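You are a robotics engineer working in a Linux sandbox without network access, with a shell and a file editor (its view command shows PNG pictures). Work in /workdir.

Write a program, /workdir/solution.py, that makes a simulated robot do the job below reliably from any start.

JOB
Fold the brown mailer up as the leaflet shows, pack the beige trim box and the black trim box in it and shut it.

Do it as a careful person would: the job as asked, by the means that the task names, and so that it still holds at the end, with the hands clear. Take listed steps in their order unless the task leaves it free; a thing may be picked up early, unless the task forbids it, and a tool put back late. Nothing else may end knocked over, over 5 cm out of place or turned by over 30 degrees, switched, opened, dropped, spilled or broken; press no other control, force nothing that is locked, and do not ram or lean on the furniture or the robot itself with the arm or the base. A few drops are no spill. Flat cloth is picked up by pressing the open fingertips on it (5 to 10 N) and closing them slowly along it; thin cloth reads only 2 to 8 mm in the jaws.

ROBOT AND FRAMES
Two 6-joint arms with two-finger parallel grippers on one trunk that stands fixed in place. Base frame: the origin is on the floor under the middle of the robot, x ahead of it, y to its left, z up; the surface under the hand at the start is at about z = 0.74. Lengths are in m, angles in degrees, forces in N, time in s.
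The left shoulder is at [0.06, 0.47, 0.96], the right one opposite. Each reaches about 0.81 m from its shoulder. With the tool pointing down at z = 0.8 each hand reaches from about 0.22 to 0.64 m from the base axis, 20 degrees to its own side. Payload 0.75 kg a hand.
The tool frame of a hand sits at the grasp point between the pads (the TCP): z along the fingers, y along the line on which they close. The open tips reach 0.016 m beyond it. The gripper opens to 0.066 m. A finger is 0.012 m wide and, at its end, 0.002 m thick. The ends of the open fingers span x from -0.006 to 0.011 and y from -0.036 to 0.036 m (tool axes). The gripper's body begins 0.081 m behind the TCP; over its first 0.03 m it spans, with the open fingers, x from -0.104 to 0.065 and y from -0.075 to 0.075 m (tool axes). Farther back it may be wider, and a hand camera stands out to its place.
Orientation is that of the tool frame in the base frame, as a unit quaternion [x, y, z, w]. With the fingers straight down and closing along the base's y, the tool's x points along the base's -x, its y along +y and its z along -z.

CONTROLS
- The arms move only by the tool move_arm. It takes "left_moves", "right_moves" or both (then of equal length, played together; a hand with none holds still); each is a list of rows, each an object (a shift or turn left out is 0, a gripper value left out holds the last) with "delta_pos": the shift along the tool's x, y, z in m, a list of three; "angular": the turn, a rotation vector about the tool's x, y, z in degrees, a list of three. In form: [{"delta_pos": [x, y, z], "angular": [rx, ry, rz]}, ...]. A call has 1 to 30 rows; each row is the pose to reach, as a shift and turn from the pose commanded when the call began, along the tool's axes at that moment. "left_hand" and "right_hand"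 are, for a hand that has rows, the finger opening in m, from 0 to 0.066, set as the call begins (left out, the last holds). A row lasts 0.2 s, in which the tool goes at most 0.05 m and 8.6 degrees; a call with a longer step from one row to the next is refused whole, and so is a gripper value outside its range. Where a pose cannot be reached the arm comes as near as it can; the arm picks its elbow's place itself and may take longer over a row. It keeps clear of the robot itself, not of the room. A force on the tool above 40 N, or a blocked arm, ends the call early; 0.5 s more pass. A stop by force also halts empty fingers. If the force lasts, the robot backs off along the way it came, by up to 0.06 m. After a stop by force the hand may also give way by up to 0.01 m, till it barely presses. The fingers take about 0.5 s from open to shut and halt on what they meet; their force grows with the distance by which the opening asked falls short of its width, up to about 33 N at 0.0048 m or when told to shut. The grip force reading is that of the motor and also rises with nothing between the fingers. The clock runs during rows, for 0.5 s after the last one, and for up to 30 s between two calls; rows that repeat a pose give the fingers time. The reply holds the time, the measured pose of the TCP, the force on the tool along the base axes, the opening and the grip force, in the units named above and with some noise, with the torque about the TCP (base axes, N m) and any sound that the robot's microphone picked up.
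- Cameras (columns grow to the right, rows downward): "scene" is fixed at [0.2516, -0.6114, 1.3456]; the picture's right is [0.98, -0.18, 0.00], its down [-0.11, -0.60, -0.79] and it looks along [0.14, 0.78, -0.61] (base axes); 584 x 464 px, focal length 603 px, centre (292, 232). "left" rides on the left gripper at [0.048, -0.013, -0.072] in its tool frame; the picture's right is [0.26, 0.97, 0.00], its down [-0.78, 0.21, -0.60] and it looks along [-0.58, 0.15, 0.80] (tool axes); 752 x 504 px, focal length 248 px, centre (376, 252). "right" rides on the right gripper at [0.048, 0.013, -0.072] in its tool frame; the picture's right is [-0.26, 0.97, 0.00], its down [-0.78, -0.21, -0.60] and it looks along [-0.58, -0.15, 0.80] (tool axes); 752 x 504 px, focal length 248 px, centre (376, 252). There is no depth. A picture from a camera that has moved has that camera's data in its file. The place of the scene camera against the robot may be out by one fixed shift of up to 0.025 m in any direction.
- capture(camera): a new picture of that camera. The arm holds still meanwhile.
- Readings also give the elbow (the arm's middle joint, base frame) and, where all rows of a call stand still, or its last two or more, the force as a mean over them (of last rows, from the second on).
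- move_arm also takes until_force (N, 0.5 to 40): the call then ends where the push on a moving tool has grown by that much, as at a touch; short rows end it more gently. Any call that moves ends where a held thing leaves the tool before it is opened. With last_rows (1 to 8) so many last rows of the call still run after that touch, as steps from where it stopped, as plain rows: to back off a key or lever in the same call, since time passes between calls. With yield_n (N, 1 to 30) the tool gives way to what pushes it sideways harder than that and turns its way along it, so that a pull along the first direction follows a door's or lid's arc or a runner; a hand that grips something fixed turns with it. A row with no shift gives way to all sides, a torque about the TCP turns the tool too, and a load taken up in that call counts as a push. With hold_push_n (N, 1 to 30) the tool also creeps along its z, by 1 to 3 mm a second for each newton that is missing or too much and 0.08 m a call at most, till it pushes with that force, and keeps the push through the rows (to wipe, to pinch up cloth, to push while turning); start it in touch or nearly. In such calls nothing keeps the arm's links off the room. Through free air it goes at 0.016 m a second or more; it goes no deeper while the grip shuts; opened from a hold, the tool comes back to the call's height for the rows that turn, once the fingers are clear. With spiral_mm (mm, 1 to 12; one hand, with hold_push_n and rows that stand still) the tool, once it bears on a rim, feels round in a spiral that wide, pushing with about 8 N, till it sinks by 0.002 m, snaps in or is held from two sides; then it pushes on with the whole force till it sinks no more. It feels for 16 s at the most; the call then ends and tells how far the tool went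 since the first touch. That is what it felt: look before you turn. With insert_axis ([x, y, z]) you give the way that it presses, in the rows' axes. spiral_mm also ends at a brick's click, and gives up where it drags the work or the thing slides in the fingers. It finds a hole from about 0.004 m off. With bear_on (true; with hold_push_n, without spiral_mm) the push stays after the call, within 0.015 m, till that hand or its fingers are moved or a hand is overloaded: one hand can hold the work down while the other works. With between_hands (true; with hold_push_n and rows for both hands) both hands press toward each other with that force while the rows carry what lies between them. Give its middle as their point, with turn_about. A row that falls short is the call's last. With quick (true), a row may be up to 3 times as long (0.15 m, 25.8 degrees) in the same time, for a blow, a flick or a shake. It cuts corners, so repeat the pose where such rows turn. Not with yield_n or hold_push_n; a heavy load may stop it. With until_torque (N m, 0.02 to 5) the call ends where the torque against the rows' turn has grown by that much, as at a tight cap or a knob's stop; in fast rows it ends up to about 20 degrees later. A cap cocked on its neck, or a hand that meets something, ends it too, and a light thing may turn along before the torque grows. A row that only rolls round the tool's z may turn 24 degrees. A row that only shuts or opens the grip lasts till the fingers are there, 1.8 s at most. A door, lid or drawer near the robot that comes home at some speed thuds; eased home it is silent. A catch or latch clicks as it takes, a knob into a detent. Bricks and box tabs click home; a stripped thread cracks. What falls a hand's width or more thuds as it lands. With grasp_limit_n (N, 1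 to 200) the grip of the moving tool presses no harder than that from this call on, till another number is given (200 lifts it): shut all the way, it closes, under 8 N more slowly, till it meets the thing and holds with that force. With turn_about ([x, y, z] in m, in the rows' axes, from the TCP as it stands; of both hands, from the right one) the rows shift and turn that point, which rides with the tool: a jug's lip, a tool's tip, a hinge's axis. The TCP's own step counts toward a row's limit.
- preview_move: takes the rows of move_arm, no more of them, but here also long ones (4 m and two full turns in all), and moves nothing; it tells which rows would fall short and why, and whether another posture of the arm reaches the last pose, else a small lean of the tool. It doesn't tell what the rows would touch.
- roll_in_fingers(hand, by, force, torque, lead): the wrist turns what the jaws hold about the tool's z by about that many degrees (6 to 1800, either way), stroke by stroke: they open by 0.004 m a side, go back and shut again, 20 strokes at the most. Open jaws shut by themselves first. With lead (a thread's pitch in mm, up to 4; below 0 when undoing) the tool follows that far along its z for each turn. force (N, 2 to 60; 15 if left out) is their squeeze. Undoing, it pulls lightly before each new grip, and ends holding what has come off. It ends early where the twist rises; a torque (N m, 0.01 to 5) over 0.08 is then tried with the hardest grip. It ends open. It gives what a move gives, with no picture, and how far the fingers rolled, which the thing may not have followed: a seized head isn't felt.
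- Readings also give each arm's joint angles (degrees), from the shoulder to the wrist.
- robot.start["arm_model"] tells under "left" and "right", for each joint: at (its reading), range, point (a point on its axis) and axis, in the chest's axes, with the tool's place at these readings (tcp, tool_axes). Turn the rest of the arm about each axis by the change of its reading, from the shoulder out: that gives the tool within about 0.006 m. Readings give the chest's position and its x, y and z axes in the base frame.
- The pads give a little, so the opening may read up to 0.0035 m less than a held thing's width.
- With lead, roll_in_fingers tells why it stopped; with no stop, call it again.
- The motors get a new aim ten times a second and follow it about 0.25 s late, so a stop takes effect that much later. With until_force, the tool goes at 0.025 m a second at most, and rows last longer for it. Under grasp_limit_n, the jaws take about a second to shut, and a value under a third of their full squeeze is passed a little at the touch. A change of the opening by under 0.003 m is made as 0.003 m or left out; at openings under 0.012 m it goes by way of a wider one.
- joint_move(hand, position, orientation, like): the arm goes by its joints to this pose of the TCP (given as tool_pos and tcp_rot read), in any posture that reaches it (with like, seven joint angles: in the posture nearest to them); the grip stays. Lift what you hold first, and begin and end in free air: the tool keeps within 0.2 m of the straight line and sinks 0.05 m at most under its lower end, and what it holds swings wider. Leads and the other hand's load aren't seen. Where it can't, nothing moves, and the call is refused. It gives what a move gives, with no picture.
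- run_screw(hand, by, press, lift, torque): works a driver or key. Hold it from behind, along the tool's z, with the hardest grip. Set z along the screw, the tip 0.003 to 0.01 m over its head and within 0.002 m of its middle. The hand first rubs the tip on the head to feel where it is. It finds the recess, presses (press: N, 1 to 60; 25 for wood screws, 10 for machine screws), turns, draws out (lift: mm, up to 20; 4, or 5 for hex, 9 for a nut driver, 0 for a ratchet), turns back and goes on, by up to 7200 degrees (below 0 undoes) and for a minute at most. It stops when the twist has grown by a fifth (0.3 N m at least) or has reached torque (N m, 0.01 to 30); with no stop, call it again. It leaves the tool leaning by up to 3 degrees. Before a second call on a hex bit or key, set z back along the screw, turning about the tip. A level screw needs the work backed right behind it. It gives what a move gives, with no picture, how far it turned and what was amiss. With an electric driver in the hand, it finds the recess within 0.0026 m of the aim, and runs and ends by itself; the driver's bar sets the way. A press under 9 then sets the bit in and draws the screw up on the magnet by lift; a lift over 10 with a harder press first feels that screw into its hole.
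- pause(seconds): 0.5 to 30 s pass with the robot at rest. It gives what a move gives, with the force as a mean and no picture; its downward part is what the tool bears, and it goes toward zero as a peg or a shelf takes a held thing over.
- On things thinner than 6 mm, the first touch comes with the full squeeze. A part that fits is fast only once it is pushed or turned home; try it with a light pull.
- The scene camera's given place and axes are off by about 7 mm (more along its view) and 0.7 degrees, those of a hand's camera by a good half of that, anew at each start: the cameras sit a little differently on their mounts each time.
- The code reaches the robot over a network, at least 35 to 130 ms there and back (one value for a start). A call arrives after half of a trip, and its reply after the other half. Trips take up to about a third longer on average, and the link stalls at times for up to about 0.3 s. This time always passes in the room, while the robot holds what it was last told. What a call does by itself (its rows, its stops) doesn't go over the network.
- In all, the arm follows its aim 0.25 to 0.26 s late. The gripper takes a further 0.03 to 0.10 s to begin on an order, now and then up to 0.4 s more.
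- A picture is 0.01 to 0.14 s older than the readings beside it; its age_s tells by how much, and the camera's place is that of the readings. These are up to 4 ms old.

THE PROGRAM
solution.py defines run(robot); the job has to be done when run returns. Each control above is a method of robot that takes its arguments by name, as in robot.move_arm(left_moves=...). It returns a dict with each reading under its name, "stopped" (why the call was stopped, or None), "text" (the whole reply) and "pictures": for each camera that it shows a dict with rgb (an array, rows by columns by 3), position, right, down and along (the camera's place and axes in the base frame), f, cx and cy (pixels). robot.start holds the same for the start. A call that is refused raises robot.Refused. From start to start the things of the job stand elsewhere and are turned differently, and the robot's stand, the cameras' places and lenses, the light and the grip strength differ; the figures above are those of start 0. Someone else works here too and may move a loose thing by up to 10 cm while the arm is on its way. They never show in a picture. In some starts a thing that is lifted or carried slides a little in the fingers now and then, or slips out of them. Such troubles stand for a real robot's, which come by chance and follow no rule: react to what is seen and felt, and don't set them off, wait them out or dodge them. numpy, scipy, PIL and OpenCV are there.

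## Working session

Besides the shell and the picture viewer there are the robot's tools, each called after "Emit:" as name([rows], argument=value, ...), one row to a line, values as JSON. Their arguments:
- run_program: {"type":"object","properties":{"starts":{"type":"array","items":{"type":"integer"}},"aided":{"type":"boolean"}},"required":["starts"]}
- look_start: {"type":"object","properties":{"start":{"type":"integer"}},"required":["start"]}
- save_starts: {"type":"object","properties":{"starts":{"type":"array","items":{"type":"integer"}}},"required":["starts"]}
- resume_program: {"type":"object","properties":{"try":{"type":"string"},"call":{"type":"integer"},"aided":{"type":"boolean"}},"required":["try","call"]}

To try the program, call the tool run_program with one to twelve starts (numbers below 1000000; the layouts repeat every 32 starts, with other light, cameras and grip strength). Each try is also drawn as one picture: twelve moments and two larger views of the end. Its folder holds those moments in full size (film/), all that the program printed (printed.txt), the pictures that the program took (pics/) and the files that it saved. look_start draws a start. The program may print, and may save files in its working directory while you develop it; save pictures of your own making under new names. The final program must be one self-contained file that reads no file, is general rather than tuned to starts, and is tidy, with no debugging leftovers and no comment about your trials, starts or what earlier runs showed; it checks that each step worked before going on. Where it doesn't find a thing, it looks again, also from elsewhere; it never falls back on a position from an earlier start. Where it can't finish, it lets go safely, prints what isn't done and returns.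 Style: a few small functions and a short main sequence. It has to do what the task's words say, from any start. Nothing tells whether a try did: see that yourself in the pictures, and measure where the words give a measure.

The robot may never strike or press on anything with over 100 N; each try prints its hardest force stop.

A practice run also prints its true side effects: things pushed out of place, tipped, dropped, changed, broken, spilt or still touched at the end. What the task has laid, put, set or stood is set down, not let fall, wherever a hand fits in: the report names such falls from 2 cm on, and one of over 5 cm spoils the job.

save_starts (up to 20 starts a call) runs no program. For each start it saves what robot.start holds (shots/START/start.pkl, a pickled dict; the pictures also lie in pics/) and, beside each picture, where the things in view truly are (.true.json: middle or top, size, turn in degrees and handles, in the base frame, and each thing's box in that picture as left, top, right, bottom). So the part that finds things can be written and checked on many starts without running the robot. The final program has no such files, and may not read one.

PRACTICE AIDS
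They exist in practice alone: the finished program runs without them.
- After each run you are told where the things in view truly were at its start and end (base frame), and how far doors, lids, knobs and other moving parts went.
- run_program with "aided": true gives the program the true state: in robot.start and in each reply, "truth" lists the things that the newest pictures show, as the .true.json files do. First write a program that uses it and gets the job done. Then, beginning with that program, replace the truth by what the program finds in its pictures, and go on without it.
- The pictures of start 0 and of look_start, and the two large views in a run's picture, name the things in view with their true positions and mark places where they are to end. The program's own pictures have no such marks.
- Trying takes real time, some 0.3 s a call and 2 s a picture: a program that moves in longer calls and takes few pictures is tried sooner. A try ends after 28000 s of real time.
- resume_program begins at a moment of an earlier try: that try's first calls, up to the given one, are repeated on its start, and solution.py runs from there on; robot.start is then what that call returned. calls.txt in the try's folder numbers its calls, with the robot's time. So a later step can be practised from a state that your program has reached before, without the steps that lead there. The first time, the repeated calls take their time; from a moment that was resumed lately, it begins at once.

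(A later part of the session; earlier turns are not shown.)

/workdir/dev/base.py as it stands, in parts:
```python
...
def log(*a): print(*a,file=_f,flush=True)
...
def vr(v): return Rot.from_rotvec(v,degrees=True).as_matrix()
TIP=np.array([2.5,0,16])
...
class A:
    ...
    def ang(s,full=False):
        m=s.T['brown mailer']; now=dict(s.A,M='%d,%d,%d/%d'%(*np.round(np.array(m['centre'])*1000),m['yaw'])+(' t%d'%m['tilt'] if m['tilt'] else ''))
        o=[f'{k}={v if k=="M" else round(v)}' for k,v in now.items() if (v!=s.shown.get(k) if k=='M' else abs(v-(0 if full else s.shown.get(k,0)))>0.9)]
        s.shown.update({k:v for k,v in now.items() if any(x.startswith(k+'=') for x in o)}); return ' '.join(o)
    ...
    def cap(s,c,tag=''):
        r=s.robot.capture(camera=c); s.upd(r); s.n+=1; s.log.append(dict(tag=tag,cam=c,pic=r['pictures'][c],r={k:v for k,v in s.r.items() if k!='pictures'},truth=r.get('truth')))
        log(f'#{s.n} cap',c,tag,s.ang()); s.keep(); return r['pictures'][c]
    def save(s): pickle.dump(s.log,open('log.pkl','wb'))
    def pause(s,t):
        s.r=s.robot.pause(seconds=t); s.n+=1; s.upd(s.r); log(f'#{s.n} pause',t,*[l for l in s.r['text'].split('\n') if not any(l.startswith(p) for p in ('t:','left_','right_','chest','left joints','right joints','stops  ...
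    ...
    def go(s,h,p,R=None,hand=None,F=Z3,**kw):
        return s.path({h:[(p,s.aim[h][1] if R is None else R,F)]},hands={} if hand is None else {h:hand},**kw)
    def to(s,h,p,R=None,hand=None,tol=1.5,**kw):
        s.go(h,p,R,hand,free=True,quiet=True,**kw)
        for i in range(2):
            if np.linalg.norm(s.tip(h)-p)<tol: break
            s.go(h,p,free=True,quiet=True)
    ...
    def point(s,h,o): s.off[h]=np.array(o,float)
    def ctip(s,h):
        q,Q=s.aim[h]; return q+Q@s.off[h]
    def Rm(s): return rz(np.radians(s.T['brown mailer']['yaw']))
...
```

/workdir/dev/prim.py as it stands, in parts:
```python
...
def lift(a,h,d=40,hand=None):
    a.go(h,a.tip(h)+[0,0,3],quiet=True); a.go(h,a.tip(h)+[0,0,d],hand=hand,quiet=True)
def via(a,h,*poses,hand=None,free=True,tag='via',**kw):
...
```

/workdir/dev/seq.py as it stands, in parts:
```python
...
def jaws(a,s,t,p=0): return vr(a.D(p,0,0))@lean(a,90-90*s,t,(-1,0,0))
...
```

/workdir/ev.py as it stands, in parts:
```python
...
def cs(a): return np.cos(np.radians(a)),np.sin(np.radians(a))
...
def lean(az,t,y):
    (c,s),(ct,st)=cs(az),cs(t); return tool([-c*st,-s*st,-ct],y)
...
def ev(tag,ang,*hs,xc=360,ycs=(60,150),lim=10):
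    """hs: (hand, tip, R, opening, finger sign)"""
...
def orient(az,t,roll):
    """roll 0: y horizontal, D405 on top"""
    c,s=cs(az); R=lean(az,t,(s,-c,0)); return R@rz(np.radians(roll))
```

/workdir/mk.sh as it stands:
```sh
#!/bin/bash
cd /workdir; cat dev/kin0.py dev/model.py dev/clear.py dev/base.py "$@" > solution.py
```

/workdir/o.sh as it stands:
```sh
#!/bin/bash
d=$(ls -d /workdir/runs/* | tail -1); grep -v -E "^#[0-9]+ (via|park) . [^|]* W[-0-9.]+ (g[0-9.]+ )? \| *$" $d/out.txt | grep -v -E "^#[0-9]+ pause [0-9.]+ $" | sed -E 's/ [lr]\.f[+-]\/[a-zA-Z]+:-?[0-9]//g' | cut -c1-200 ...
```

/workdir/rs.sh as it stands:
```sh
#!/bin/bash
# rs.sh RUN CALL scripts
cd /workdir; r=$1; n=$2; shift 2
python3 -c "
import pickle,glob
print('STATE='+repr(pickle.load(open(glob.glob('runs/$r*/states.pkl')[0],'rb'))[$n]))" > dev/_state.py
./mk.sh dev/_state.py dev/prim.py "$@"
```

```bash
cd /workdir; cat dev/model.py dev/kin0.py dev/clear.py; cat ev.py; cat t12.py; cat mont.py
```

```text
TH=2.6
def mirror(half): return half+[(-u,v) for u,v in half[::-1]]
PANELS={'base':(None,None,0,mirror([(88.2,54.1),(88.2,-54.1)])),
 'front':('base',(0,-1),54.1,mirror([(85,-54.1),(85,-116.5),(9.5,-116.5),(8.2,-111.7),(4.7,-108.3)])),
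 'back':('base',(0,1),54.1,mirror([(85,117.1),(85,54.1)])),
 'lid':('back',(0,1),117.1,mirror([(77,221.7),(77,117.1)])),
 'tuck':('lid',(0,1),221.7,mirror([(50,279),(58.5,277.3),(66,272.4),(70.8,265.3),(72.5,257),(72.5,221.7)]))}
for n,s in (('L',-1),('R',1)):
    def side(pts,t=1): return [(s*u,t*v) for u,v in pts][::s*t]
    ear=[(85,115),(108,114),(133.5,99.5),(133.5,61),(130,57),(85,57)]
    PANELS['wing'+n]=('lid',(s,0),77,side([(77,215),(130,196),(130,165),(122.5,152.5),(112,140.5),(101,130),(89,122.5),(77,119)]))
    PANELS['fear'+n]=('front',(s,0),85,side(ear,-1)); PANELS['bear'+n]=('back',(s,0),85,side(ear))
    PANELS['outer'+n]=('base',(s,0),88.2,side([(88.2,55),(151.3,55),(151.3,-55),(88.2,-55)]))
    PANELS['top'+n]=('outer'+n,(s,0),151.3,side([(151.3,51.5),(158,51.5),(158,-51.5),(151.3,-51.5)]))
    h=[(158,51.5),(217.5,48),(217.5,39),(221,37),(221,20),(217.5,18)]
    PANELS['inner'+n]=('top'+n,(s,0),158,side(h+[(u,-v) for u,v in h[::-1]]))
def frames(ang):
    F={}
    for n,(par,e,d,_) in PANELS.items():
        if par is None: F[n]=(np.eye(3),np.zeros(3)); continue
        h=np.array([e[0]*d,e[1]*d,TH/2]); R=Rot.from_rotvec(np.array([e[1],-e[0],0])*ang.get(n,0),degrees=True).as_matrix()
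        Rp,tp=F[par]; F[n]=(Rp@R,tp+Rp@(h-R@h))
    return F
import numpy as np
from scipy.spatial.transform import Rotation as Rot
def rx(a): c,s=np.cos(a),np.sin(a); return np.array([[1,0,0],[0,c,-s],[0,s,c]])
def ry(a): c,s=np.cos(a),np.sin(a); return np.array([[c,0,s],[0,1,0],[-s,0,c]])
def rz(a): c,s=np.cos(a),np.sin(a); return np.array([[c,-s,0],[s,c,0],[0,0,1]])
def fk(h,q,full=False):
    s=-1 if h=='left' else 1; q=np.radians(q)
    sh=np.array([60,-470*s,960.]); R1=rz(s*q[0]); R2=R1@ry(q[1]); el=sh+R2@[59.55,0,300]
    R3=R2@ry(q[2]); wr=el+R3@[0,0,300]; R4=R3@rz(s*q[3]); R5=R4@ry(q[4]); R6=R5@rz(s*q[5]); p=wr+R6@[0,0,199.7]
    if full: return p,R6,np.array([sh,sh,el,wr,wr,wr]),np.array([[0,0,s],R1[:,1],R1[:,1],s*R3[:,2],R4[:,1],s*R5[:,2]])
    return p,R6
def ik(h,p,R,flip=False):
    s=-1 if h=='left' else 1
    w=p-199.7*R[:,2]-np.array([60,-470*s,960.]); a=np.arctan2(w[1],w[0]); r=np.hypot(w[0],w[1]); d=np.hypot(r,w[2]); L=np.hypot(59.55,300)
    if d>L+300: return None
    o=np.arctan2(59.55,300); q2=np.arctan2(r,w[2])-np.arccos((L*L+d*d-9e4)/(2*L*d))-o; q3=np.pi-np.arccos((L*L+9e4-d*d)/(600*L))+o
    M=(rz(a)@ry(q2+q3)).T@R; q5=np.arccos(np.clip(M[2,2],-1,1)); q4=np.arctan2(M[1,2],M[0,2]); q6=np.arctan2(M[2,1],-M[2,0])
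    if flip: q5=-q5; q4-=np.pi*np.sign(q4); q6-=np.pi*np.sign(q6)
    return np.degrees([s*a,q2,q3,s*q4,q5,s*q6])
def jq(r,h): return np.delete(r[h+'_joint angles'],2)
from scipy.spatial import cKDTree
import cv2
def _prism(secs,step=4):
    out=[]
    for (z0,*a),(z1,*b) in zip(secs,secs[1:]):
        for t in np.linspace(0,1,int(abs(z1-z0)/step)+2):
            x0,x1,y0,y1=np.array(a)*(1-t)+np.array(b)*t; xs=np.linspace(x0,x1,int(abs(x1-x0)/step)+2); ys=np.linspace(y0,y1,int(abs(y1-y0)/step)+2)
            X,Y=np.meshgrid(xs,ys); m=np.ones(X.shape,bool)
            if 0<t<1: m[1:-1,1:-1]=0
            out.append(np.c_[X[m],Y[m],X[m]*0+z0+(z1-z0)*t])
    return np.vstack(out)
FING=_prism([(16,-3.5,8.5,0,2),(-40,-21,25,5,24),(-60,-26,28,6,27),(-81,-18,20,6,26)],3)
PARTS={'rail':_prism([(-81,-28,28,-76,76),(-105,-28,28,-76,76)]),'body':_prism([(-105,-38,22,-25,25),(-165,-38,25,-32,32),(-225,-25,25,-35,35)]),
 'd405':_prism([(-98,-104,-80,-25,25),(-122,-112,-40,-25,25),(-142,-85,-40,-25,25)])}
CAM=_prism([(-72,50,62,-10,10),(-84,25,67,-12,12),(-95,25,58,-12,12)])
def handpts(h,p,R,g,q=None):
    d={k:v for k,v in PARTS.items()}; d['cam']=CAM+[0,-13 if h=='left' else 13,0]
    d['f+']=FING+[0,g/2,0]; d['f-']=d['f+']*[1,-1,1]
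    d={k:v@R.T+p for k,v in d.items()}
    if q is not None:
        J=fk(h,q,True)[2]; a,b=J[2],J[3]; t=np.linspace(0,1,40)[:,None]; ax=(b-a)/300; n1=np.cross(ax,[0,0,1]); n1/=np.linalg.norm(n1); n2=np.cross(ax,n1)
        d['arm']=np.vstack([a+(b-a)*t+28*(np.cos(f)*n1+np.sin(f)*n2) for f in np.arange(0,6.28,.4)])
    return d
_PP={}
for n,(_,_,_,poly) in PANELS.items():
    poly=np.array(poly,'f4'); g=np.mgrid[poly[:,0].min():poly[:,0].max():3,poly[:,1].min():poly[:,1].max():3].reshape(2,-1).T
    g=[q for q in g if cv2.pointPolygonTest(poly,tuple(map(float,q)),False)>0]
    for a,b in zip(poly,np.roll(poly,-1,0)): g+=list(np.linspace(a,b,int(np.linalg.norm(b-a)/2)+2))
    _PP[n]=np.c_[np.array(g),np.full(len(g),TH/2)]
def clearance(hands,c,Rm,ang,lim=12):
    F=frames(ang); names=[];pts=[]
    for n,(R,t) in F.items(): pts.append((_PP[n]@R.T+t)@Rm.T+c); names+=[n]*len(_PP[n])
    T=cKDTree(np.vstack(pts)); out={}
    for h,d in hands.items():
        for k,v in d.items():
            dd,i=T.query(v,distance_upper_bound=lim+1.3)
            for j in np.where(np.isfinite(dd))[0]:
                key=f'{h[0]}.{k}/{names[i[j]]}'; out[key]=min(out.get(key,99),dd[j]-1.3)
            if k[0]!='f' and v[:,2].min()-740<lim: out[f'{h[0]}.{k}/table']=v[:,2].min()-740
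            t=np.linalg.norm(np.maximum(v[:,[0,2]]-[170,840],0),axis=1).min()
            if t<25: out[f'{h[0]}.{k}/trunk']=t
    if len(hands)==2:
        for k,v in hands['left'].items():
            T=cKDTree(v)
            for m,w in hands['right'].items():
                t=T.query(w,distance_upper_bound=30)[0].min()
                if t<30: out[f'l.{k}/r.{m}']=t
    return out
exec(''.join(open(f'/workdir/dev/{n}.py').read() for n in ('kin0','model','clear')))
def cs(a): return np.cos(np.radians(a)),np.sin(np.radians(a))
def tool(z,y):
    z=np.array(z,float);z/=np.linalg.norm(z);y=np.array(y,float);y=y-z*(y@z);y/=np.linalg.norm(y)
    return np.c_[np.cross(y,z),y,z]
def lean(az,t,y):
    (c,s),(ct,st)=cs(az),cs(t); return tool([-c*st,-s*st,-ct],y)
RM=rz(-np.pi/2)
def ev(tag,ang,*hs,xc=360,ycs=(60,150),lim=10):
    """hs: (hand, tip, R, opening, finger sign)"""
    s=f'{tag:12}'; far={}
    for yc in ycs:
        c=np.array([xc,yc,740.]); pts={}
        for h,tip,R,g,sg in hs:
            Rw=RM@R; p=c+RM@tip-Rw@[2.5,sg*g/2,16]; q=ik(h,p,Rw)
            if q is None: s+=f' {h[0]}:UNREACH'
            else: s+=f' {h[0]}:q3={q[2]:.0f},{q[3]:.0f},{q[4]:.0f},{q[5]:.0f}'
            pts[h]=handpts(h,p,Rw,g,q)
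            if h=='right' and yc>=100:
                a=np.vstack(list(pts[h].values())); d=np.hypot(np.maximum(380-a[:,0],0),np.maximum(a[:,1]-(yc-395),0)).min()
                if d<50: far['up']=d
        for k,v in clearance(pts,c,RM,ang,lim).items(): far[k]=min(v,far.get(k,99))
        s+=' |'
    print(s,' '.join(f'{k}:{v:.0f}' for k,v in far.items()))
def pt(ang,name,u,v,w=0):
    R,t=frames(ang)[name]; return R@[u,v,w]+t
# fast clearance: 2-D distance fields per panel
from scipy.ndimage import distance_transform_edt
SDF={}
for n,(_,_,_,poly) in PANELS.items():
    m=np.zeros((700,700),'u1'); cv2.fillPoly(m,[np.round(np.array(poly)+350).astype('i4')],1); SDF[n]=distance_transform_edt(1-m).astype('f4')
def gap(pts,F,skip=()):
    best=(99,'')
    for n,(R,t) in F.items():
        if n in skip: continue
        q=(pts-t)@R; m=abs(q[:,2]-1.3)<30
        if not m.any(): continue
        q=q[m]; i=np.clip(np.round(q[:,:2]+350).astype(int),0,699); d=np.hypot(SDF[n][i[:,1],i[:,0]],np.maximum(abs(q[:,2]-1.3)-1.3,0)).min()
        if d<best[0]: best=(d,n)
    return best
def local(h,tip,R,g=0,sg=0,cut=0):
    d=handpts(h,np.array(tip)-R@[2.5,sg*g/2,16],R,g); a=np.vstack(list(d.values()))
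    return a[np.linalg.norm(a-tip,axis=1)>=cut]
def arm(h,tip,R,xc,ycs=(60,150),g=0,sg=0):
    """smallest q5, smallest q3, largest |q6|, or None"""
    qs=[ik(h,np.array([xc,yc,740.])+RM@tip-RM@R@[2.5,sg*g/2,16],RM@R) for yc in ycs]
    if any(q is None for q in qs): return None
    qs=np.array(qs); return qs[:,4].min(),qs[:,2].min(),abs(qs[:,5]).max(),abs(qs[:,3]).max()
def trunk(a,xc): return np.linalg.norm(np.maximum(np.c_[a[:,1]+xc-170,a[:,2]-100],0),axis=1).min()
def orient(az,t,roll):
    """roll 0: y horizontal, D405 on top"""
    c,s=cs(az); R=lean(az,t,(s,-c,0)); return R@rz(np.radians(roll))
from ev import *
np.set_printoptions(suppress=True,precision=0,linewidth=200)
def side(s,lam,om,u=56,r=24,t=92):
    (c,sn),(c2,s2)=cs(lam),cs(om); d=np.array([0,-s2,c2]); tip=np.array([s*u,54.1-104.6*sn,64.3+104.6*c])+r*d
    ct,st=cs(t); z=-(np.array([s*st,0,0])+ct*d); x=d-z*(d@z); x/=np.linalg.norm(x)
    return tip,np.c_[x,np.cross(z,x),z]
for s,h in ((-1,'left'),(1,'right')):
  for lam,om in ((0,0),(0,60),(5,100),(20,132),(45,160),(62,174),(70,177)):
    tip,R=side(s,lam,om)
    ang=dict(front=90,back=90,outerL=90,outerR=90,fearL=90,bearL=90,fearR=90,bearR=90,topL=80,topR=80,innerL=100,innerR=100,wingL=94,wingR=94,lid=lam,tuck=om-lam)
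    ev(f'{h[0]} {lam} {om}',ang,(h,tip,R,2.6,0),xc=370,lim=8)
import sys,glob
from PIL import Image, ImageDraw
# mont.py run cols scale names...
run=sorted(glob.glob(f'/workdir/runs/{sys.argv[1]}*'))[-1] if sys.argv[1]!='-' else sorted(glob.glob('/workdir/runs/*'))[-1]
cols=int(sys.argv[2]);sc=float(sys.argv[3]);fs=[]
for n in sys.argv[4:]:
    fs+=sorted(glob.glob(f'{run}/pics/{n}*.png')) or sorted(glob.glob(f'{run}/{n}*.png'))+sorted(glob.glob(f'{run}/{n}*.jpg'))
ims=[]
for f in fs:
    im=Image.open(f)
    if f.endswith('left.png') or f.endswith('right.png'): im=im.rotate(180)
    im=im.point(lambda v:int(255*(v/255)**0.7)).resize((int(im.width*sc),int(im.height*sc)),Image.LANCZOS)
    ImageDraw.Draw(im).text((4,4),f.split('/')[-1],fill=(255,255,0)); ims.append(im)
W=max(i.width for i in ims);Hh=max(i.height for i in ims)
o=Image.new('RGB',(W*cols,Hh*((len(ims)+cols-1)//cols)))
for i,im in enumerate(ims): o.paste(im,((i%cols)*W,(i//cols)*Hh))
o.save('/workdir/pics/m.png')
```

```bash
cd /workdir; ls pics | head -50; ls runs/075_start18 runs/075_start18/pics runs/075_start18/film; ./o.sh 60
```

```text
avg.png
f004_0.png
f004_1.png
f004_10.png
f004_11.png
f004_12.png
f004_13.png
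f004_14.png
f004_15.png
f004_16.png
f004_17.png
f004_2.png
f004_3.png
f004_4.png
f004_5.png
f004_6.png
f004_7.png
f004_8.png
f004_9.png
f005_0.png
f005_1.png
f005_2.png
f005_3.png
f005_4.png
f005_5.png
f005_6.png
lay0.png
lay1.png
m.png
m2.png
r5.png
r6.png
r9.png
runs/075_start18:
calls.txt
film
film.png
log.pkl
out.txt
pics
printed.txt
solution.py
states.pkl

runs/075_start18/film:
00_1071s.png
01_1071s.png
02_1071s.png
03_1071s.png
04_1071s.png
05_1071s.png
06_1129s.png
07_1129s.png
08_1129s.png
09_1129s.png
10_1131s.png
11_1131s.png

runs/075_start18/pics:
622_scene.json
622_scene.png
643_left.json
643_left.png
647_left.json
647_left.png
#541 via r (116 -5 105) e(1 -0 0) F(-0 0 3) W0.7 g0.0 front=90 back=90 outerL=90 outerR=90 fearL=90 bearL=90 fearR=90 bearR=90 topL=83 topR=81 lid=6 innerL=97 wingL=96 innerR=98 wingR=93 tuck=-1 M=373
#545 hold r (84 -6 65) e(1 -1 -4) F(-2 2 12) W-0.1 M=373,98,743/-91 t1 | 
#546 via l (-155 33 189) e(0 -0 1) F(1 -5 4) W-1.5 g39.9 M=373,98,742/-91 | 
#552 edge l (-58 43 190) e(0 1 -0) F(-2 -5 4) W0.8 g2.0 tuck=0 |
#553 (6, 30) l (-58 30 187) e(0 -2 -0) F(-0 4 -4) W0.6 g2.1 lid=8 tuck=21 |
#554 (10, 70) l (-58 12 175) e(1 -4 -0) F(-1 3 -0) W0.0 g2.1 lid=12 tuck=57 M=373,97,742/-91 |
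#555 (20, 110) l (-59 -1 155) e(-1 1 -0) F(-3 2 4) W1.4 g2.0 lid=18 tuck=91 |
#556 (35, 145) l (-56 -29 130) e(1 -3 -2) F(-2 -1 4) W-0.3 g3.1 lid=39 wingL=95 tuck=98 M=378,97,744/-93 t2 |
#557 (48, 165) l (-52 -44 111) e(4 -6 -2) F(-2 -7 3) W-1.8 g4.0 lid=54 M=383,97,747/-96 t4 |
#558 (56, 172) l (-52 -47 100) e(4 -5 -1) F(-2 -7 4) W-2.0 g4.1 q(103 87 -157) front=90 lid=61 M=387,97,748/-98 t4 |
#559 (62, 174) l (-55 -47 95) e(4 -2 3) F(-1 -5 6) W-1.8 g4.3 q(101 88 -159) lid=63 M=390,95,746/-99 t3 |
#560 (67, 175) l (-58 -47 89) e(0 2 6) F(-3 -4 8) W0.3 g4.9 q(100 88 -160) M=392,93,743/-101 t1 |
#561 cap left  
#562 open l (-56 -54 85) e(1 1 2) F(-0 4 -0) W-0.1 g9.8 q(100 88 -160) lid=62 wingL=96 tuck=88 M=394,92,741/-103 |
#563 out l (-60 -55 84) e(6 -3 1) F(1 -1 -0) W-3.4 g8.6 q(94 90 -160) stopped in row 4 (left hand): the held thing left the tool; the commanded pose is now the measured one M=405,126,742/-97 |
#565 cap left  back=91
#566 out l (-61 -88 123) e(3 -2 -1) F(0 4 -8) W-1.1 g8.6 q(84 93 -156) lid=36 tuck=87 M=443,179,765/-97 t26 | 
#567 via l (-43 -158 146) e(-2 2 5) F(-1 1 1) W2.0 g2.0 topR=82 lid=43 tuck=18 M=588,248,843/-77 t81 | 
#568 via l (-61 -167 143) e(-0 -0 3) F(-3 -1 -1) W0.9 g2.0 lid=38 tuck=-2 M=588,246,846/-56 t91 | 
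#569 down l (-87 -138 102) e(1 -8 7) F(-11 -6 8) W-1.8 g2.0 lid=56 tuck=0 M=696,303,843/-34 t90 | 
#570 down l (-84 -141 95) e(6 4 25) F(-8 1 24) W1.8 g2.6 lid=55 tuck=-1 M=705,303,841/-37 t90 | 
UNREACH left [645.14 281.14 822.64]
```

View /workdir/start0/pics/000_scene.png

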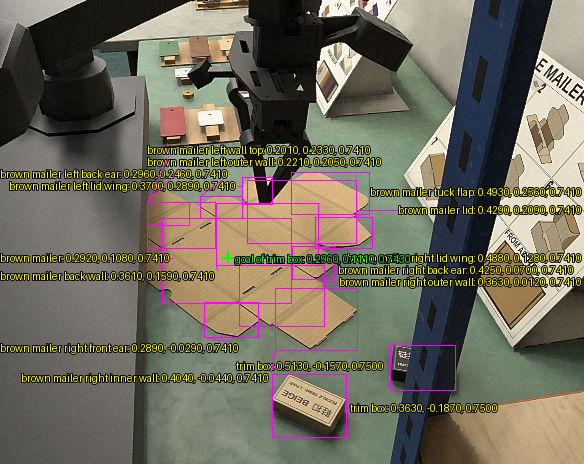

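```bash
cd /workdir; cat > t13.py <<'E'
from ev import *
np.set_printoptions(suppress=True,precision=0,linewidth=200)
def rot(p): return Rot.from_rotvec([p,0,0],degrees=True).as_matrix()
def lidpt(lam,om,u,r,d=0):
    (c,s),(c2,s2)=cs(lam),cs(om); return np.array([u,54.1-104.6*s-r*s2+d*c2,64.3+104.6*c+r*c2+d*s2])
def A(lam,om): return dict(front=90,back=90,outerL=90,outerR=90,fearL=90,bearL=90,fearR=90,bearR=90,topL=80,topR=80,innerL=100,innerR=100,wingL=94,wingR=94,lid=lam,tuck=om-lam)
for s,h,o in ((-1,'left','right'),(1,'right','left')):
  hold=(o,np.array([-s*85,-5,66]),lean(90+90*s,47,(-1,0,0)),0,0)
  for t in (25,40):
   for lam,om in ((0,0),(0,30),(-5,55),(-10,70),(-10,85)):
    ev(f'{h[0]} t{t} {lam} {om}',A(lam,om),(h,lidpt(lam,om,s*28,36),rot(om)@orient(90-90*s,t,0),2.6,0),hold,xc=370,lim=8)
print()
for s,h,o in ((-1,'left','right'),(1,'right','left')):
  hold=(o,np.array([-s*85,-5,66]),lean(90+90*s,47,(-1,0,0)),0,0)
  for t in (15,):
   for lam,om,p in ((0,35,0),(0,70,0),(0,110,0),(20,130,5),(45,157,15),(64,172,22)):
    R=rot(p)@orient(90-90*s,t,0); sg=-np.sign(R[1,1])
    ev(f'{h[0]} t{t} {lam} {om}',A(lam,om),(h,lidpt(lam,om,0,38,1.3),R,54,sg),hold,xc=370,lim=8)
E
python3 t13.py
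```

```text
l t25 0 0    l:q3=80,22,62,-59 r:q3=103,80,33,-24 | l:q3=94,25,61,-71 r:q3=84,67,30,-3 | l.f+/tuck:0 l.f-/tuck:0 r.f+/topR:-0 r.f+/outerR:5 r.f-/topR:-0 r.f-/outerR:0
l t25 0 30   l:q3=105,-10,26,-40 r:q3=103,80,33,-24 | l:q3=120,6,22,-62 r:q3=84,67,30,-3 | l.f+/tuck:0 l.f-/tuck:0 r.f+/topR:-0 r.f+/outerR:5 r.f-/topR:-0 r.f-/outerR:0
l t25 -5 55  l:q3=120,-105,25,49 r:q3=103,80,33,-24 | l:q3=135,-130,21,68 r:q3=84,67,30,-3 | l.f+/tuck:0 l.f-/tuck:0 r.f+/topR:-0 r.f+/outerR:5 r.f-/topR:-0 r.f-/outerR:0
l t25 -10 70 l:q3=124,-129,44,69 r:q3=103,80,33,-24 | l:q3=140,-146,45,81 r:q3=84,67,30,-3 | l.f+/tuck:0 l.f-/tuck:0 r.f+/topR:-0 r.f+/outerR:5 r.f-/topR:-0 r.f-/outerR:0
l t25 -10 85 l:q3=125,-138,65,74 r:q3=103,80,33,-24 | l:q3=141,-150,71,84 r:q3=84,67,30,-3 | l.f+/tuck:0 l.f-/tuck:0 r.f+/topR:-0 r.f+/outerR:5 r.f-/topR:-0 r.f-/outerR:0
l t40 0 0    l:q3=91,42,52,-78 r:q3=103,80,33,-24 | l:q3=102,45,56,-90 r:q3=84,67,30,-3 | l.f+/tuck:0 l.f-/tuck:0 r.f+/topR:-0 r.f+/outerR:5 r.f-/topR:-0 r.f-/outerR:0
l t40 0 30   l:q3=113,51,16,-103 r:q3=103,80,33,-24 | l:q3=125,67,23,-127 r:q3=84,67,30,-3 | l.f+/tuck:0 l.f-/tuck:0 r.f+/topR:-0 r.f+/outerR:5 r.f-/topR:-0 r.f-/outerR:0
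l t40 -5 55  l:q3=126,-170,21,106 r:q3=103,80,33,-24 | l:q3=139,162,26,127 r:q3=84,67,30,-3 | l.f+/tuck:0 l.f-/tuck:0 r.f+/topR:-0 r.f+/outerR:5 r.f-/topR:-0 r.f-/outerR:0
l t40 -10 70 l:q3=129,-165,42,95 r:q3=103,80,33,-24 | l:q3=143,176,48,105 r:q3=84,67,30,-3 | l.f+/tuck:0 l.f-/tuck:0 r.f+/topR:-0 r.f+/outerR:5 r.f-/topR:-0 r.f-/outerR:0
l t40 -10 85 l:q3=130,-165,64,87 r:q3=103,80,33,-24 | l:q3=144,-179,72,93 r:q3=84,67,30,-3 | l.f+/tuck:0 l.f-/tuck:0 l.f-/wingL:2 r.f+/topR:-0 r.f+/outerR:5 r.f-/topR:-0 r.f-/outerR:0
r t25 0 0    r:q3=45,17,73,-44 l:q3=121,83,40,-42 | r:UNREACH l:q3=128,76,47,-49 | r.f+/tuck:0 r.f-/tuck:0 l.f+/topL:-0 l.f+/outerL:0 l.f-/topL:-0 l.f-/innerL:2 l.f-/outerL:5
r t25 0 30   r:q3=78,-16,37,-28 l:q3=121,83,40,-42 | r:q3=44,-16,53,-27 l:q3=128,76,47,-49 | r.f+/tuck:0 r.f-/tuck:0 l.f+/topL:-0 l.f+/outerL:0 l.f-/topL:-0 l.f-/innerL:2 l.f-/outerL:5
r t25 -5 55  r:q3=93,-80,31,25 l:q3=121,83,40,-42 | r:q3=65,-62,39,6 l:q3=128,76,47,-49 | r.f+/tuck:0 r.f-/tuck:0 l.f+/topL:-0 l.f+/outerL:0 l.f-/topL:-0 l.f-/innerL:2 l.f-/outerL:5
r t25 -10 70 r:q3=97,-109,42,49 l:q3=121,83,40,-42 | r:q3=69,-92,43,28 l:q3=128,76,47,-49 | r.f+/tuck:0 r.f-/tuck:0 l.f+/topL:-0 l.f+/outerL:0 l.f-/topL:-0 l.f-/innerL:2 l.f-/outerL:5
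r t25 -10 85 r:q3=98,-124,58,58 l:q3=121,83,40,-42 | r:q3=71,-112,53,41 l:q3=128,76,47,-49 | r.f+/tuck:0 r.f-/tuck:0 l.f+/topL:-0 l.f+/outerL:0 l.f-/topL:-0 l.f-/innerL:2 l.f-/outerL:5
r t40 0 0    r:q3=66,34,53,-60 l:q3=121,83,40,-42 | r:q3=24,26,67,-42 l:q3=128,76,47,-49 | r.f+/tuck:0 r.f-/tuck:0 l.f+/topL:-0 l.f+/outerL:0 l.f-/topL:-0 l.f-/innerL:2 l.f-/outerL:5
r t40 0 30   r:q3=90,12,17,-57 l:q3=121,83,40,-42 | r:q3=65,-1,28,-40 l:q3=128,76,47,-49 | r.f+/tuck:0 r.f-/tuck:0 l.f+/topL:-0 l.f+/outerL:0 l.f-/topL:-0 l.f-/innerL:2 l.f-/outerL:5
r t40 -5 55  r:q3=102,-128,17,70 l:q3=121,83,40,-42 | r:q3=79,-87,18,30 l:q3=128,76,47,-49 | r.f+/tuck:0 r.f-/tuck:0 l.f+/topL:-0 l.f+/outerL:0 l.f-/topL:-0 l.f-/innerL:2 l.f-/outerL:5
r t40 -10 70 r:q3=105,-144,35,78 l:q3=121,83,40,-42 | r:q3=82,-123,30,57 l:q3=128,76,47,-49 | r.f+/tuck:0 r.f-/tuck:0 l.f+/topL:-0 l.f+/outerL:0 l.f-/topL:-0 l.f-/innerL:2 l.f-/outerL:5
r t40 -10 85 r:q3=106,-150,53,76 l:q3=121,83,40,-42 | r:q3=83,-138,45,62 l:q3=128,76,47,-49 | r.f+/tuck:0 r.f+/wingR:2 r.f-/tuck:0 l.f+/topL:-0 l.f+/outerL:0 l.f-/topL:-0 l.f-/innerL:2 l.f-/outerL:5

l t15 0 35   l:q3=62,11,75,-48 r:q3=103,80,33,-24 | l:q3=82,13,68,-58 r:q3=84,67,30,-3 | l.f-/tuck:-0 r.f+/topR:-0 r.f+/outerR:5 r.f-/topR:-0 r.f-/outerR:0
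l t15 0 70   l:q3=68,11,70,-48 r:q3=103,80,33,-24 | l:q3=87,13,64,-58 r:q3=84,67,30,-3 | l.f-/tuck:-1 r.f+/topR:-0 r.f+/outerR:5 r.f-/topR:-0 r.f-/outerR:0
l t15 0 110  l:q3=72,12,65,-49 r:q3=103,80,33,-24 | l:q3=90,14,60,-59 r:q3=84,67,30,-3 | l.f-/tuck:-0 r.f+/topR:-0 r.f+/outerR:5 r.f-/topR:-0 r.f-/outerR:0
l t15 20 130 l:q3=84,7,54,-45 r:q3=103,80,33,-24 | l:q3=102,11,49,-56 r:q3=84,67,30,-3 | l.f-/tuck:-1 r.f+/topR:-0 r.f+/outerR:5 r.f-/topR:-0 r.f-/outerR:0
l t15 45 157 l:q3=97,-5,38,-33 r:q3=103,80,33,-24 | l:q3=115,-1,31,-44 r:q3=84,67,30,-3 | l.f-/tuck:-1 r.f+/topR:-0 r.f+/outerR:5 r.f-/topR:-0 r.f-/outerR:0
l t15 64 172 l:q3=104,-22,28,-16 r:q3=103,80,33,-24 | l:q3=122,-22,19,-22 r:q3=84,67,30,-3 | l.f+/lid:1 l.f-/tuck:-0 r.f+/topR:-0 r.f+/outerR:5 r.f-/topR:-0 r.f-/outerR:0
r t15 0 35   r:UNREACH l:q3=121,83,40,-42 | r:UNREACH l:q3=128,76,47,-49 | r.f+/tuck:-1 l.f+/topL:-0 l.f+/outerL:0 l.f-/topL:-0 l.f-/innerL:2 l.f-/outerL:5
r t15 0 70   r:UNREACH l:q3=121,83,40,-42 | r:UNREACH l:q3=128,76,47,-49 | r.f+/tuck:-0 l.f+/topL:-0 l.f+/outerL:0 l.f-/topL:-0 l.f-/innerL:2 l.f-/outerL:5
r t15 0 110  r:UNREACH l:q3=121,83,40,-42 | r:UNREACH l:q3=128,76,47,-49 | r.f+/tuck:-1 l.f+/topL:-0 l.f+/outerL:0 l.f-/topL:-0 l.f-/innerL:2 l.f-/outerL:5
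r t15 20 130 r:q3=44,4,71,-34 l:q3=121,83,40,-42 | r:UNREACH l:q3=128,76,47,-49 | r.f+/tuck:-1 l.f+/topL:-0 l.f+/outerL:0 l.f-/topL:-0 l.f-/innerL:2 l.f-/outerL:5
r t15 45 157 r:q3=63,-7,53,-26 l:q3=121,83,40,-42 | r:UNREACH l:q3=128,76,47,-49 | r.f+/tuck:-1 l.f+/topL:-0 l.f+/outerL:0 l.f-/topL:-0 l.f-/innerL:2 l.f-/outerL:5
r t15 64 172 r:q3=71,-19,44,-16 l:q3=121,83,40,-42 | r:UNREACH l:q3=128,76,47,-49 | r.f+/tuck:-1 r.f-/lid:2 l.f+/topL:-0 l.f+/outerL:0 l.f-/topL:-0 l.f-/innerL:2 l.f-/outerL:5
```

```bash
cd /workdir; cat >> dev/seq.py <<'E'
def top_hold(a,o,N=12,u=85,v=-5):
    P=a.P; s=1 if o=='right' else -1; a.point(o,TIP)
    R=jaws(a,s,47); via(a,o,(P(s*115,v,105),R),hand=0,free=False,grasp_limit_n=200); a.to(o,P(s*u,v,76)); a.go(o,P(s*u,v,68),step=3,quiet=True); a.go(o,P(s*u,v,69),F=[0,0,-N],tag='hold')
def tuck(a,keys=((0,20),(-4,40),(-8,58),(-10,72))):
    P,D=a.P,a.D; h='left'; a.point(h,TIP)
    def at(lam,om,r=30,u=-15): return lidpt(a,lam,om,u,r,0),vr(D(om,0,0))@orient(a,180,16,0)
    lam=a.A['back']+a.A['lid']-90; om=lam+a.A.get('tuck',0)
    via(a,h,(P(-190,-20,220),lean(a,180,15,(-1,0,0))),at(lam,om,85,-40),hand=50,free=False,grasp_limit_n=200); a.to(h,at(lam,om,65,-25)[0]); a.go(h,*at(lam,om),quiet=True)
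    a.go(h,a.ctip(h),hand=0,grasp_limit_n=25,tag='grip')
    for k in keys: a.go(h,*at(*k),tag=str(k),step=8)
    a.pause(1); a.go(h,*at(0,32),tag='back'); a.go(h,a.ctip(h),hand=30,tag='open'); a.go(h,*at(0,32,80),tag='out'); a.pause(1)
def cradle(a,u=10,g=54):
    P,D=a.P,a.D; h='left'
    def at(lam,om,p,r=38,d=1.3): return lidpt(a,lam,om,u,r,d),vr(D(p,0,0))@orient(a,180,15,0)
    sg=-np.sign((a.Rm().T@at(0,0,0)[1])[1,1]); a.point(h,[2.5,sg*g/2,16])
    lam=a.A['back']+a.A['lid']-90; om=lam+a.A['tuck']
    via(a,h,(lidpt(a,lam,om,u,75,30),at(0,0,0)[1]),hand=g,free=False,grasp_limit_n=200); a.to(h,*at(lam,om,0,d=14))
    for k in ((0,35,0),(0,50,0),(0,70,0),(0,90,0),(2,110,0),(15,128,3),(30,143,10),(45,158,16),(56,168,20),(62,172,22),(68,176,22)):
        a.go(h,*at(*k),tag=str(k),step=6)
    a.cap(h)
    p=a.ctip(h)-a.aim[h][1][:,1]*sg*g; a.point(h,[2.5,-sg*33,16]); a.go(h,p,vr(D(10,0,0))@orient(a,180,15,0),hand=66,tag='let go')
    def lid(lam,p): c,s=cs(lam); return P(u,54.1-75*s+1.3*c,64.3+75*c+1.3*s),vr(D(p,0,0))@orient(a,180,15,0)
    for k in ((75,5),(83,0),(90,-3)): a.go(h,*lid(*k),tag=str(k),step=4)
    a.go(h,*lid(90,-3),F=[0,0,-5],tag='press'); a.pause(1); lift(a,h,60); lift(a,'right'); a.pause(5); a.cap(h); a.cap('right'); a.cap('scene'); log(a.ang(True))
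E
cat > dev/r.py <<'E'
def run(robot):
    a=A(robot); P,D=a.P,a.D
    top_hold(a,'right'); tuck(a); cradle(a)
    a.save()
E
./rs.sh 073 540 dev/seq.py dev/r.py
```

```text
(no output)
```

Emit:
resume_program(try="073_start18", call=540, aided=true)

```text
start 18: the program ran to its end; ended at 1145 s after 51 calls; force stops 0; side effects: none; picture: runs/076_start18/film.png
truly, at the start (base frame, m): brown mailer middle [0.35, 0.003, 0.741], turned -99.0 degrees; trim box middle [0.355, -0.294, 0.75], turned -82.0 degrees; brown mailer inside top [0.354, 0.003, 0.743], turned -99.0 degrees; trim box middle [0.471, -0.305, 0.75], turned 148.0 degrees; brown mailer front wall middle [0.265, 0.017, 0.741], turned to 0.0 degrees (shut 90.0, open 0.0); brown mailer back wall middle [0.434, -0.01, 0.741], turned to -0.0 degrees (shut 90.0, open 0.0); brown mailer left outer wall middle [0.368, 0.122, 0.741], turned to -0.0 degrees (shut 90.0, open 0.0); brown mailer right outer wall middle [0.331, -0.115, 0.741], turned to -0.0 degrees (shut 90.0, open 0.0); brown mailer left front ear middle [0.283, 0.124, 0.741], turned to -0.0 degrees (shut 90.0, open 0.0); brown mailer left back ear middle [0.449, 0.098, 0.741], turned to 0.0 degrees (shut 90.0, open 0.0); brown mailer right front ear middle [0.25, -0.091, 0.741], turned to -0.0 degrees (shut 90.0, open 0.0); brown mailer right back ear middle [0.416, -0.117, 0.741], turned to 0.0 degrees (shut 90.0, open 0.0); brown mailer left wall top middle [0.373, 0.156, 0.741], turned to 0.0 degrees (shut 90.0, open 0.0); brown mailer right wall top middle [0.326, -0.15, 0.741], turned to 0.0 degrees (shut 90.0, open 0.0); brown mailer lid middle [0.517, -0.023, 0.741], turned to -0.0 degrees (shut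 90.0, open 0.0); brown mailer left inner wall middle [0.379, 0.19, 0.741], turned to 0.0 degrees (shut 90.0, open 0.0)
truly, at the end (base frame, m): brown mailer middle [0.371, 0.098, 0.741], turned -90.0 degrees; trim box middle [0.378, 0.127, 0.753], turned 5.0 degrees; trim box middle [0.381, 0.074, 0.753], turned 179.0 degrees; brown mailer tuck flap middle [0.313, 0.098, 0.869], turned to 36.5 degrees (shut 90.0, open 0.0); brown mailer right lid wing middle [0.368, 0.022, 0.818], turned to 92.8 degrees (shut 90.0, open 0.0); brown mailer right wall top middle [0.371, 0.013, 0.805], turned to 81.3 degrees (shut 90.0, open 0.0); brown mailer right outer wall middle [0.371, 0.01, 0.773], turned to 89.6 degrees (shut 90.0, open 0.0); brown mailer right inner wall middle [0.371, 0.017, 0.775], turned to 98.0 degrees (shut 90.0, open 0.0); brown mailer right front ear middle [0.341, 0.013, 0.772], turned to 89.5 degrees (shut 90.0, open 0.0); brown mailer lid middle [0.383, 0.098, 0.837], turned to 51.3 degrees (shut 90.0, open 0.0); brown mailer left lid wing middle [0.369, 0.173, 0.818], turned to 95.7 degrees (shut 90.0, open 0.0); brown mailer front wall middle [0.317, 0.098, 0.773], turned to 90.1 degrees (shut 90.0, open 0.0); brown mailer left wall top middle [0.372, 0.183, 0.805], turned to 82.9 degrees (shut 90.0, open 0.0); brown mailer back wall middle [0.425, 0.098, 0.773], turned to 91.1 degrees (shut 90.0, open 0.0); brown mailer left front ear middle [0.342, 0.183, 0.772], turned to 89.5 degrees (shut 90.0, open 0.0); brown mailer left inner wall middle [0.372, 0.18, 0.774], turned to 97.3 degrees (shut 90.0, open 0.0)
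truly, parts that move: brown mailer front wall turns from 90 (shut) to 0 (open) degrees: 0 at the start, 0 to 90.1 on the way, 90.1 at the end; brown mailer back wall turns from 90 (shut) to 0 (open) degrees: -0 at the start, -0 to 91.2 on the way, 91.1 at the end; brown mailer left outer wall turns from 90 (shut) to 0 (open) degrees: -0 at the start, -0 to 89.7 on the way, 89.7 at the end; brown mailer right outer wall turns from 90 (shut) to 0 (open) degrees: -0 at the start, -0 to 90.3 on the way, 89.6 at the end; brown mailer left front ear turns from 90 (shut) to 0 (open) degrees: -0 at the start, -0 to 89.5 on the way, 89.5 at the end; brown mailer left back ear turns from 90 (shut) to 0 (open) degrees: 0 at the start, 0 to 89.5 on the way, 89.5 at the end; brown mailer right front ear turns from 90 (shut) to 0 (open) degrees: -0 at the start, -0 to 89.5 on the way, 89.5 at the end; brown mailer right back ear turns from 90 (shut) to 0 (open) degrees: 0 at the start, 0 to 0 on the way, 0 at the end
```

```bash
cd /workdir; ./o.sh 60
```

```text
#541 via r (116 -6 106) e(1 -1 0) F(1 -0 3) W0.9 g0.0 front=90 back=90 outerL=90 outerR=90 fearL=90 bearL=90 fearR=90 bearR=90 topL=83 topR=81 lid=6 innerL=97 wingL=96 innerR=98 wingR=93 tuck=-1 M=373
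#545 hold r (86 -6 64) e(1 -1 -5) F(-2 2 11) W-0.1 M=373,98,742/-91 t1 | 
#546 via l (-72 36 249) e(-4 1 -0) F(-5 -7 -2) W0.9 g49.9 M=372,98,742/-91 t1 | 
#552 grip l (-15 42 199) e(-0 1 0) F(-2 -2 3) W1.3 g2.0  |
#553 (0, 20) l (-14 42 198) e(1 -1 1) F(3 6 3) W1.2 g2.1 back=88 lid=4 tuck=14 M=373,98,743/-91 t1 |
#554 (-4, 40) l (-13 41 194) e(2 -1 2) F(4 3 1) W0.4 g2.3 back=87 lid=2 tuck=37 |
#555 (-8, 58) l (-14 43 186) e(2 -0 2) F(-1 -1 4) W0.8 g2.2 lid=-3 tuck=61 M=373,97,743/-91 t1 |
#556 (-10, 72) l (-12 43 178) e(3 -1 1) F(-1 -0 5) W0.2 g2.1 lid=-5 tuck=78 |
#557 pause 1 M=374,97,743/-91 t1
#558 back l (-14 37 195) e(2 -1 1) F(-6 -6 0) W-0.6 g2.0 back=89 lid=2 tuck=32 M=374,97,742/-92 t1 |
#559 open l (-13 36 195) e(2 -2 1) F(-4 -5 -0) W-0.4 g30.0 M=374,97,742/-92 | 
#560 out l (-14 10 238) e(1 -2 1) F(1 -0 -4) W0.2 g30.0  | 
#566 (0, 35, 0) l (8 37 201) e(-2 4 0) F(9 12 1) W0.9 g54.0  |
#567 (0, 50, 0) l (7 30 194) e(-3 4 0) F(7 11 1) W1.1 g53.9 lid=5 tuck=38 |
#568 (0, 70, 0) l (8 24 186) e(-2 5 3) F(7 10 2) W0.9 g53.9 lid=9 tuck=43 |
#569 (0, 90, 0) l (9 20 176) e(-1 3 5) F(3 6 4) W0.6 g53.9 back=91 lid=12 tuck=49 M=374,97,741/-92 |
#570 (2, 110, 0) l (10 18 167) e(0 4 10) F(1 1 9) W0.7 g54.1 lid=18 tuck=50 |
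#571 (15, 128, 3) l (11 -0 153) e(1 3 10) F(4 6 5) W0.6 g54.1 lid=32 tuck=42 |
#572 (30, 143, 10) l (11 -23 134) e(1 -1 9) F(4 3 6) W-0.6 g54.5 lid=48 |
#573 (45, 158, 16) l (8 -30 110) e(-2 5 7) F(6 5 1) W1.4 g53.7 lid=62 |
#574 (56, 168, 20) l (9 -37 92) e(-1 5 6) F(-0 1 4) W1.3 g53.9 lid=73 |
#575 (62, 172, 22) l (9 -38 83) e(-1 6 7) F(0 2 5) W2.1 g53.7 lid=80 |
#576 (68, 176, 22) l (9 -40 73) e(-1 6 8) F(2 3 4) W1.4 g53.7 lid=85 |
#577 cap left  
#578 let go l (11 6 92) e(-0 1 6) F(-6 -5 1) W-0.9 g65.7 lid=80 tuck=35 M=372,98,741/-90 |
#579 (75, 5) l (7 -14 87) e(-3 4 2) F(6 8 -2) W1.0 lid=74 tuck=37 |
#580 (83, 0) l (10 -19 81) e(0 1 6) F(-6 -5 3) W-1.1 lid=77 |
#581 (90, -3) l (11 -20 72) e(1 1 7) F(-5 -6 3) W-1.4 lid=84 |
#582 press l (10 -20 69) e(0 0 3) F(2 1 6) W-1.1 lid=86 |
#588 pause 5 lid=51 M=371,98,741/-90
#589 cap left  
#590 cap right  
#591 cap scene  
front=90 back=91 outerL=90 outerR=90 fearL=90 bearL=90 fearR=90 bearR=90 topL=83 topR=81 lid=51 innerL=97 wingL=96 innerR=98 wingR=93 tuck=36
```

```bash
cd /workdir; python3 - <<'E'
s=open('dev/seq.py').read()
s=s.replace("keys=((0,20),(-4,40),(-8,58),(-10,72))","keys=((0,20),(-4,40),(-8,58),(-12,75),(-16,93))")
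s=s.replace("a.go(h,*at(0,32),tag='back'); a.go(h,a.ctip(h),hand=30,tag='open'); a.go(h,*at(0,32,80),tag='out')","a.go(h,*at(-3,48),tag='back'); a.go(h,a.ctip(h),hand=30,tag='open'); a.go(h,*at(-3,48,80),tag='out')")
s=s.replace("def at(lam,om,p,r=38,d=1.3)","def at(lam,om,p,r=40,d=1.3)")
s=s.replace("a.to(h,*at(lam,om,0,d=14))","a.to(h,*at(lam,om,0,48,d=14))")
s=s.replace("((0,35,0),(0,50,0),(0,70,0),(0,90,0),(2,110,0),(15,128,3),(30,143,10),","((0,52,0,48),(4,68,0,48),(5,85,0,48),(5,102,0,47),(8,118,3,45),(18,131,8,42),(30,143,14),")
open('dev/seq.py','w').write(s)
E
./rs.sh 073 540 dev/seq.py dev/r.py
```

```text
(no output)
```

Emit:
resume_program(try="073_start18", call=540, aided=true)

```text
start 18: the program ran to its end; ended at 1106 s after 17 calls; force stops 0; side effects: ml box flap is still touched; picture: runs/077_start18/film.png
truly, at the start (base frame, m): brown mailer middle [0.35, 0.003, 0.741], turned -99.0 degrees; trim box middle [0.355, -0.294, 0.75], turned -82.0 degrees; brown mailer inside top [0.354, 0.003, 0.743], turned -99.0 degrees; trim box middle [0.471, -0.305, 0.75], turned 148.0 degrees; brown mailer front wall middle [0.265, 0.017, 0.741], turned to 0.0 degrees (shut 90.0, open 0.0); brown mailer back wall middle [0.434, -0.01, 0.741], turned to -0.0 degrees (shut 90.0, open 0.0); brown mailer left outer wall middle [0.368, 0.122, 0.741], turned to -0.0 degrees (shut 90.0, open 0.0); brown mailer right outer wall middle [0.331, -0.115, 0.741], turned to -0.0 degrees (shut 90.0, open 0.0); brown mailer left front ear middle [0.283, 0.124, 0.741], turned to -0.0 degrees (shut 90.0, open 0.0); brown mailer left back ear middle [0.449, 0.098, 0.741], turned to 0.0 degrees (shut 90.0, open 0.0); brown mailer right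 front ear middle [0.25, -0.091, 0.741], turned to -0.0 degrees (shut 90.0, open 0.0); brown mailer right back ear middle [0.416, -0.117, 0.741], turned to 0.0 degrees (shut 90.0, open 0.0); brown mailer left wall top middle [0.373, 0.156, 0.741], turned to 0.0 degrees (shut 90.0, open 0.0); brown mailer right wall top middle [0.326, -0.15, 0.741], turned to 0.0 degrees (shut 90.0, open 0.0); brown mailer lid middle [0.517, -0.023, 0.741], turned to -0.0 degrees (shut 90.0, open 0.0); brown mailer left inner wall middle [0.379, 0.19, 0.741], turned to 0.0 degrees (shut 90.0, open 0.0)
truly, at the end (base frame, m): brown mailer middle [0.774, 0.083, 0.88], turned -90.0 degrees; trim box middle [0.793, 0.11, 0.879], turned 0.0 degrees; trim box middle [0.793, 0.061, 0.88], turned -180.0 degrees; brown mailer tuck flap middle [0.76, 0.083, 0.966], turned to 65.1 degrees (shut 90.0, open 0.0); brown mailer front wall middle [0.752, 0.083, 0.937], turned to 91.2 degrees (shut 90.0, open 0.0); brown mailer left front ear middle [0.769, 0.168, 0.921], turned to 89.5 degrees (shut 90.0, open 0.0); brown mailer lid middle [0.821, 0.083, 0.934], turned to 80.1 degrees (shut 90.0, open 0.0); brown mailer left lid wing middle [0.803, 0.158, 0.919], turned to 95.6 degrees (shut 90.0, open 0.0); brown mailer left inner wall middle [0.794, 0.165, 0.905], turned to 97.4 degrees (shut 90.0, open 0.0); brown mailer left wall top middle [0.813, 0.169, 0.928], turned to 82.9 degrees (shut 90.0, open 0.0); brown mailer left outer wall middle [0.794, 0.172, 0.904], turned to 89.7 degrees (shut 90.0, open 0.0); brown mailer right lid wing middle [0.804, 0.007, 0.92], turned to 92.8 degrees (shut 90.0, open 0.0); brown mailer right inner wall middle [0.795, 0.002, 0.906], turned to 98.0 degrees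 (shut 90.0, open 0.0); brown mailer right wall top middle [0.814, -0.002, 0.93], turned to 81.3 degrees (shut 90.0, open 0.0); brown mailer right outer wall middle [0.795, -0.005, 0.905], turned to 89.6 degrees (shut 90.0, open 0.0); brown mailer back wall middle [0.836, 0.083, 0.871], turned to 89.9 degrees (shut 90.0, open 0.0)
truly, parts that move: brown mailer front wall turns from 90 (shut) to 0 (open) degrees: 0 at the start, 0 to 91.2 on the way, 91.2 at the end; brown mailer back wall turns from 90 (shut) to 0 (open) degrees: -0 at the start, -0 to 91.2 on the way, 89.9 at the end; brown mailer left outer wall turns from 90 (shut) to 0 (open) degrees: -0 at the start, -0 to 89.7 on the way, 89.7 at the end; brown mailer right outer wall turns from 90 (shut) to 0 (open) degrees: -0 at the start, -0 to 90.1 on the way, 89.6 at the end; brown mailer left front ear turns from 90 (shut) to 0 (open) degrees: -0 at the start, -0 to 89.5 on the way, 89.5 at the end; brown mailer left back ear turns from 90 (shut) to 0 (open) degrees: 0 at the start, 0 to 89.5 on the way, 89.5 at the end; brown mailer right front ear turns from 90 (shut) to 0 (open) degrees: -0 at the start, -0 to -0 on the way, -0 at the end; brown mailer right back ear turns from 90 (shut) to 0 (open) degrees: 0 at the start, 0 to 0 on the way, 0 at the end
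```

```bash
cd /workdir; ./o.sh 60
```

```text
#541 via r (116 -6 106) e(1 -1 0) F(1 -0 3) W0.9 g0.0 front=90 back=90 outerL=90 outerR=90 fearL=90 bearL=90 fearR=90 bearR=90 topL=83 topR=81 lid=6 innerL=97 wingL=96 innerR=98 wingR=93 tuck=-1 M=373
#545 hold r (87 -6 64) e(2 -1 -5) F(-1 3 12) W0.1  | 
#552 grip l (-16 42 199) e(-1 -0 0) F(-2 -1 3) W1.0 g1.9  |
#553 (0, 20) l (-15 25 198) e(1 -0 1) F(5 7 0) W0.9 g2.1 lid=11 tuck=7 M=392,97,742/-91 t1 |
#554 (-4, 40) l (-14 -10 189) e(-0 -1 -2) F(6 5 -0) W0.7 g2.1 lid=20 tuck=14 M=444,97,744/-90 t3 |
#555 (-8, 58) l (-13 -60 186) e(4 -4 2) F(1 -0 3) W-1.2 g2.1 lid=24 tuck=15 M=544,96,755/-89 t15 | 
#556 (-12, 75) l (-12 -145 172) e(4 -4 -2) F(-5 -7 3) W-0.8 g2.0 back=91 lid=13 tuck=8 M=732,101,783/-88 t52 | 
#557 (-16, 93) l (-8 -16 220) e(27 -27 57) F(-8 -22 17) W-5.2 g3.8 left hand out of reach, approached as far as the arm can: row 24 (row 24: joint 2 at its end (1 is at the shoulder); short by 0.009 m
[  28.56   77.68   25.79 -131.3    25.28   44.22]
```

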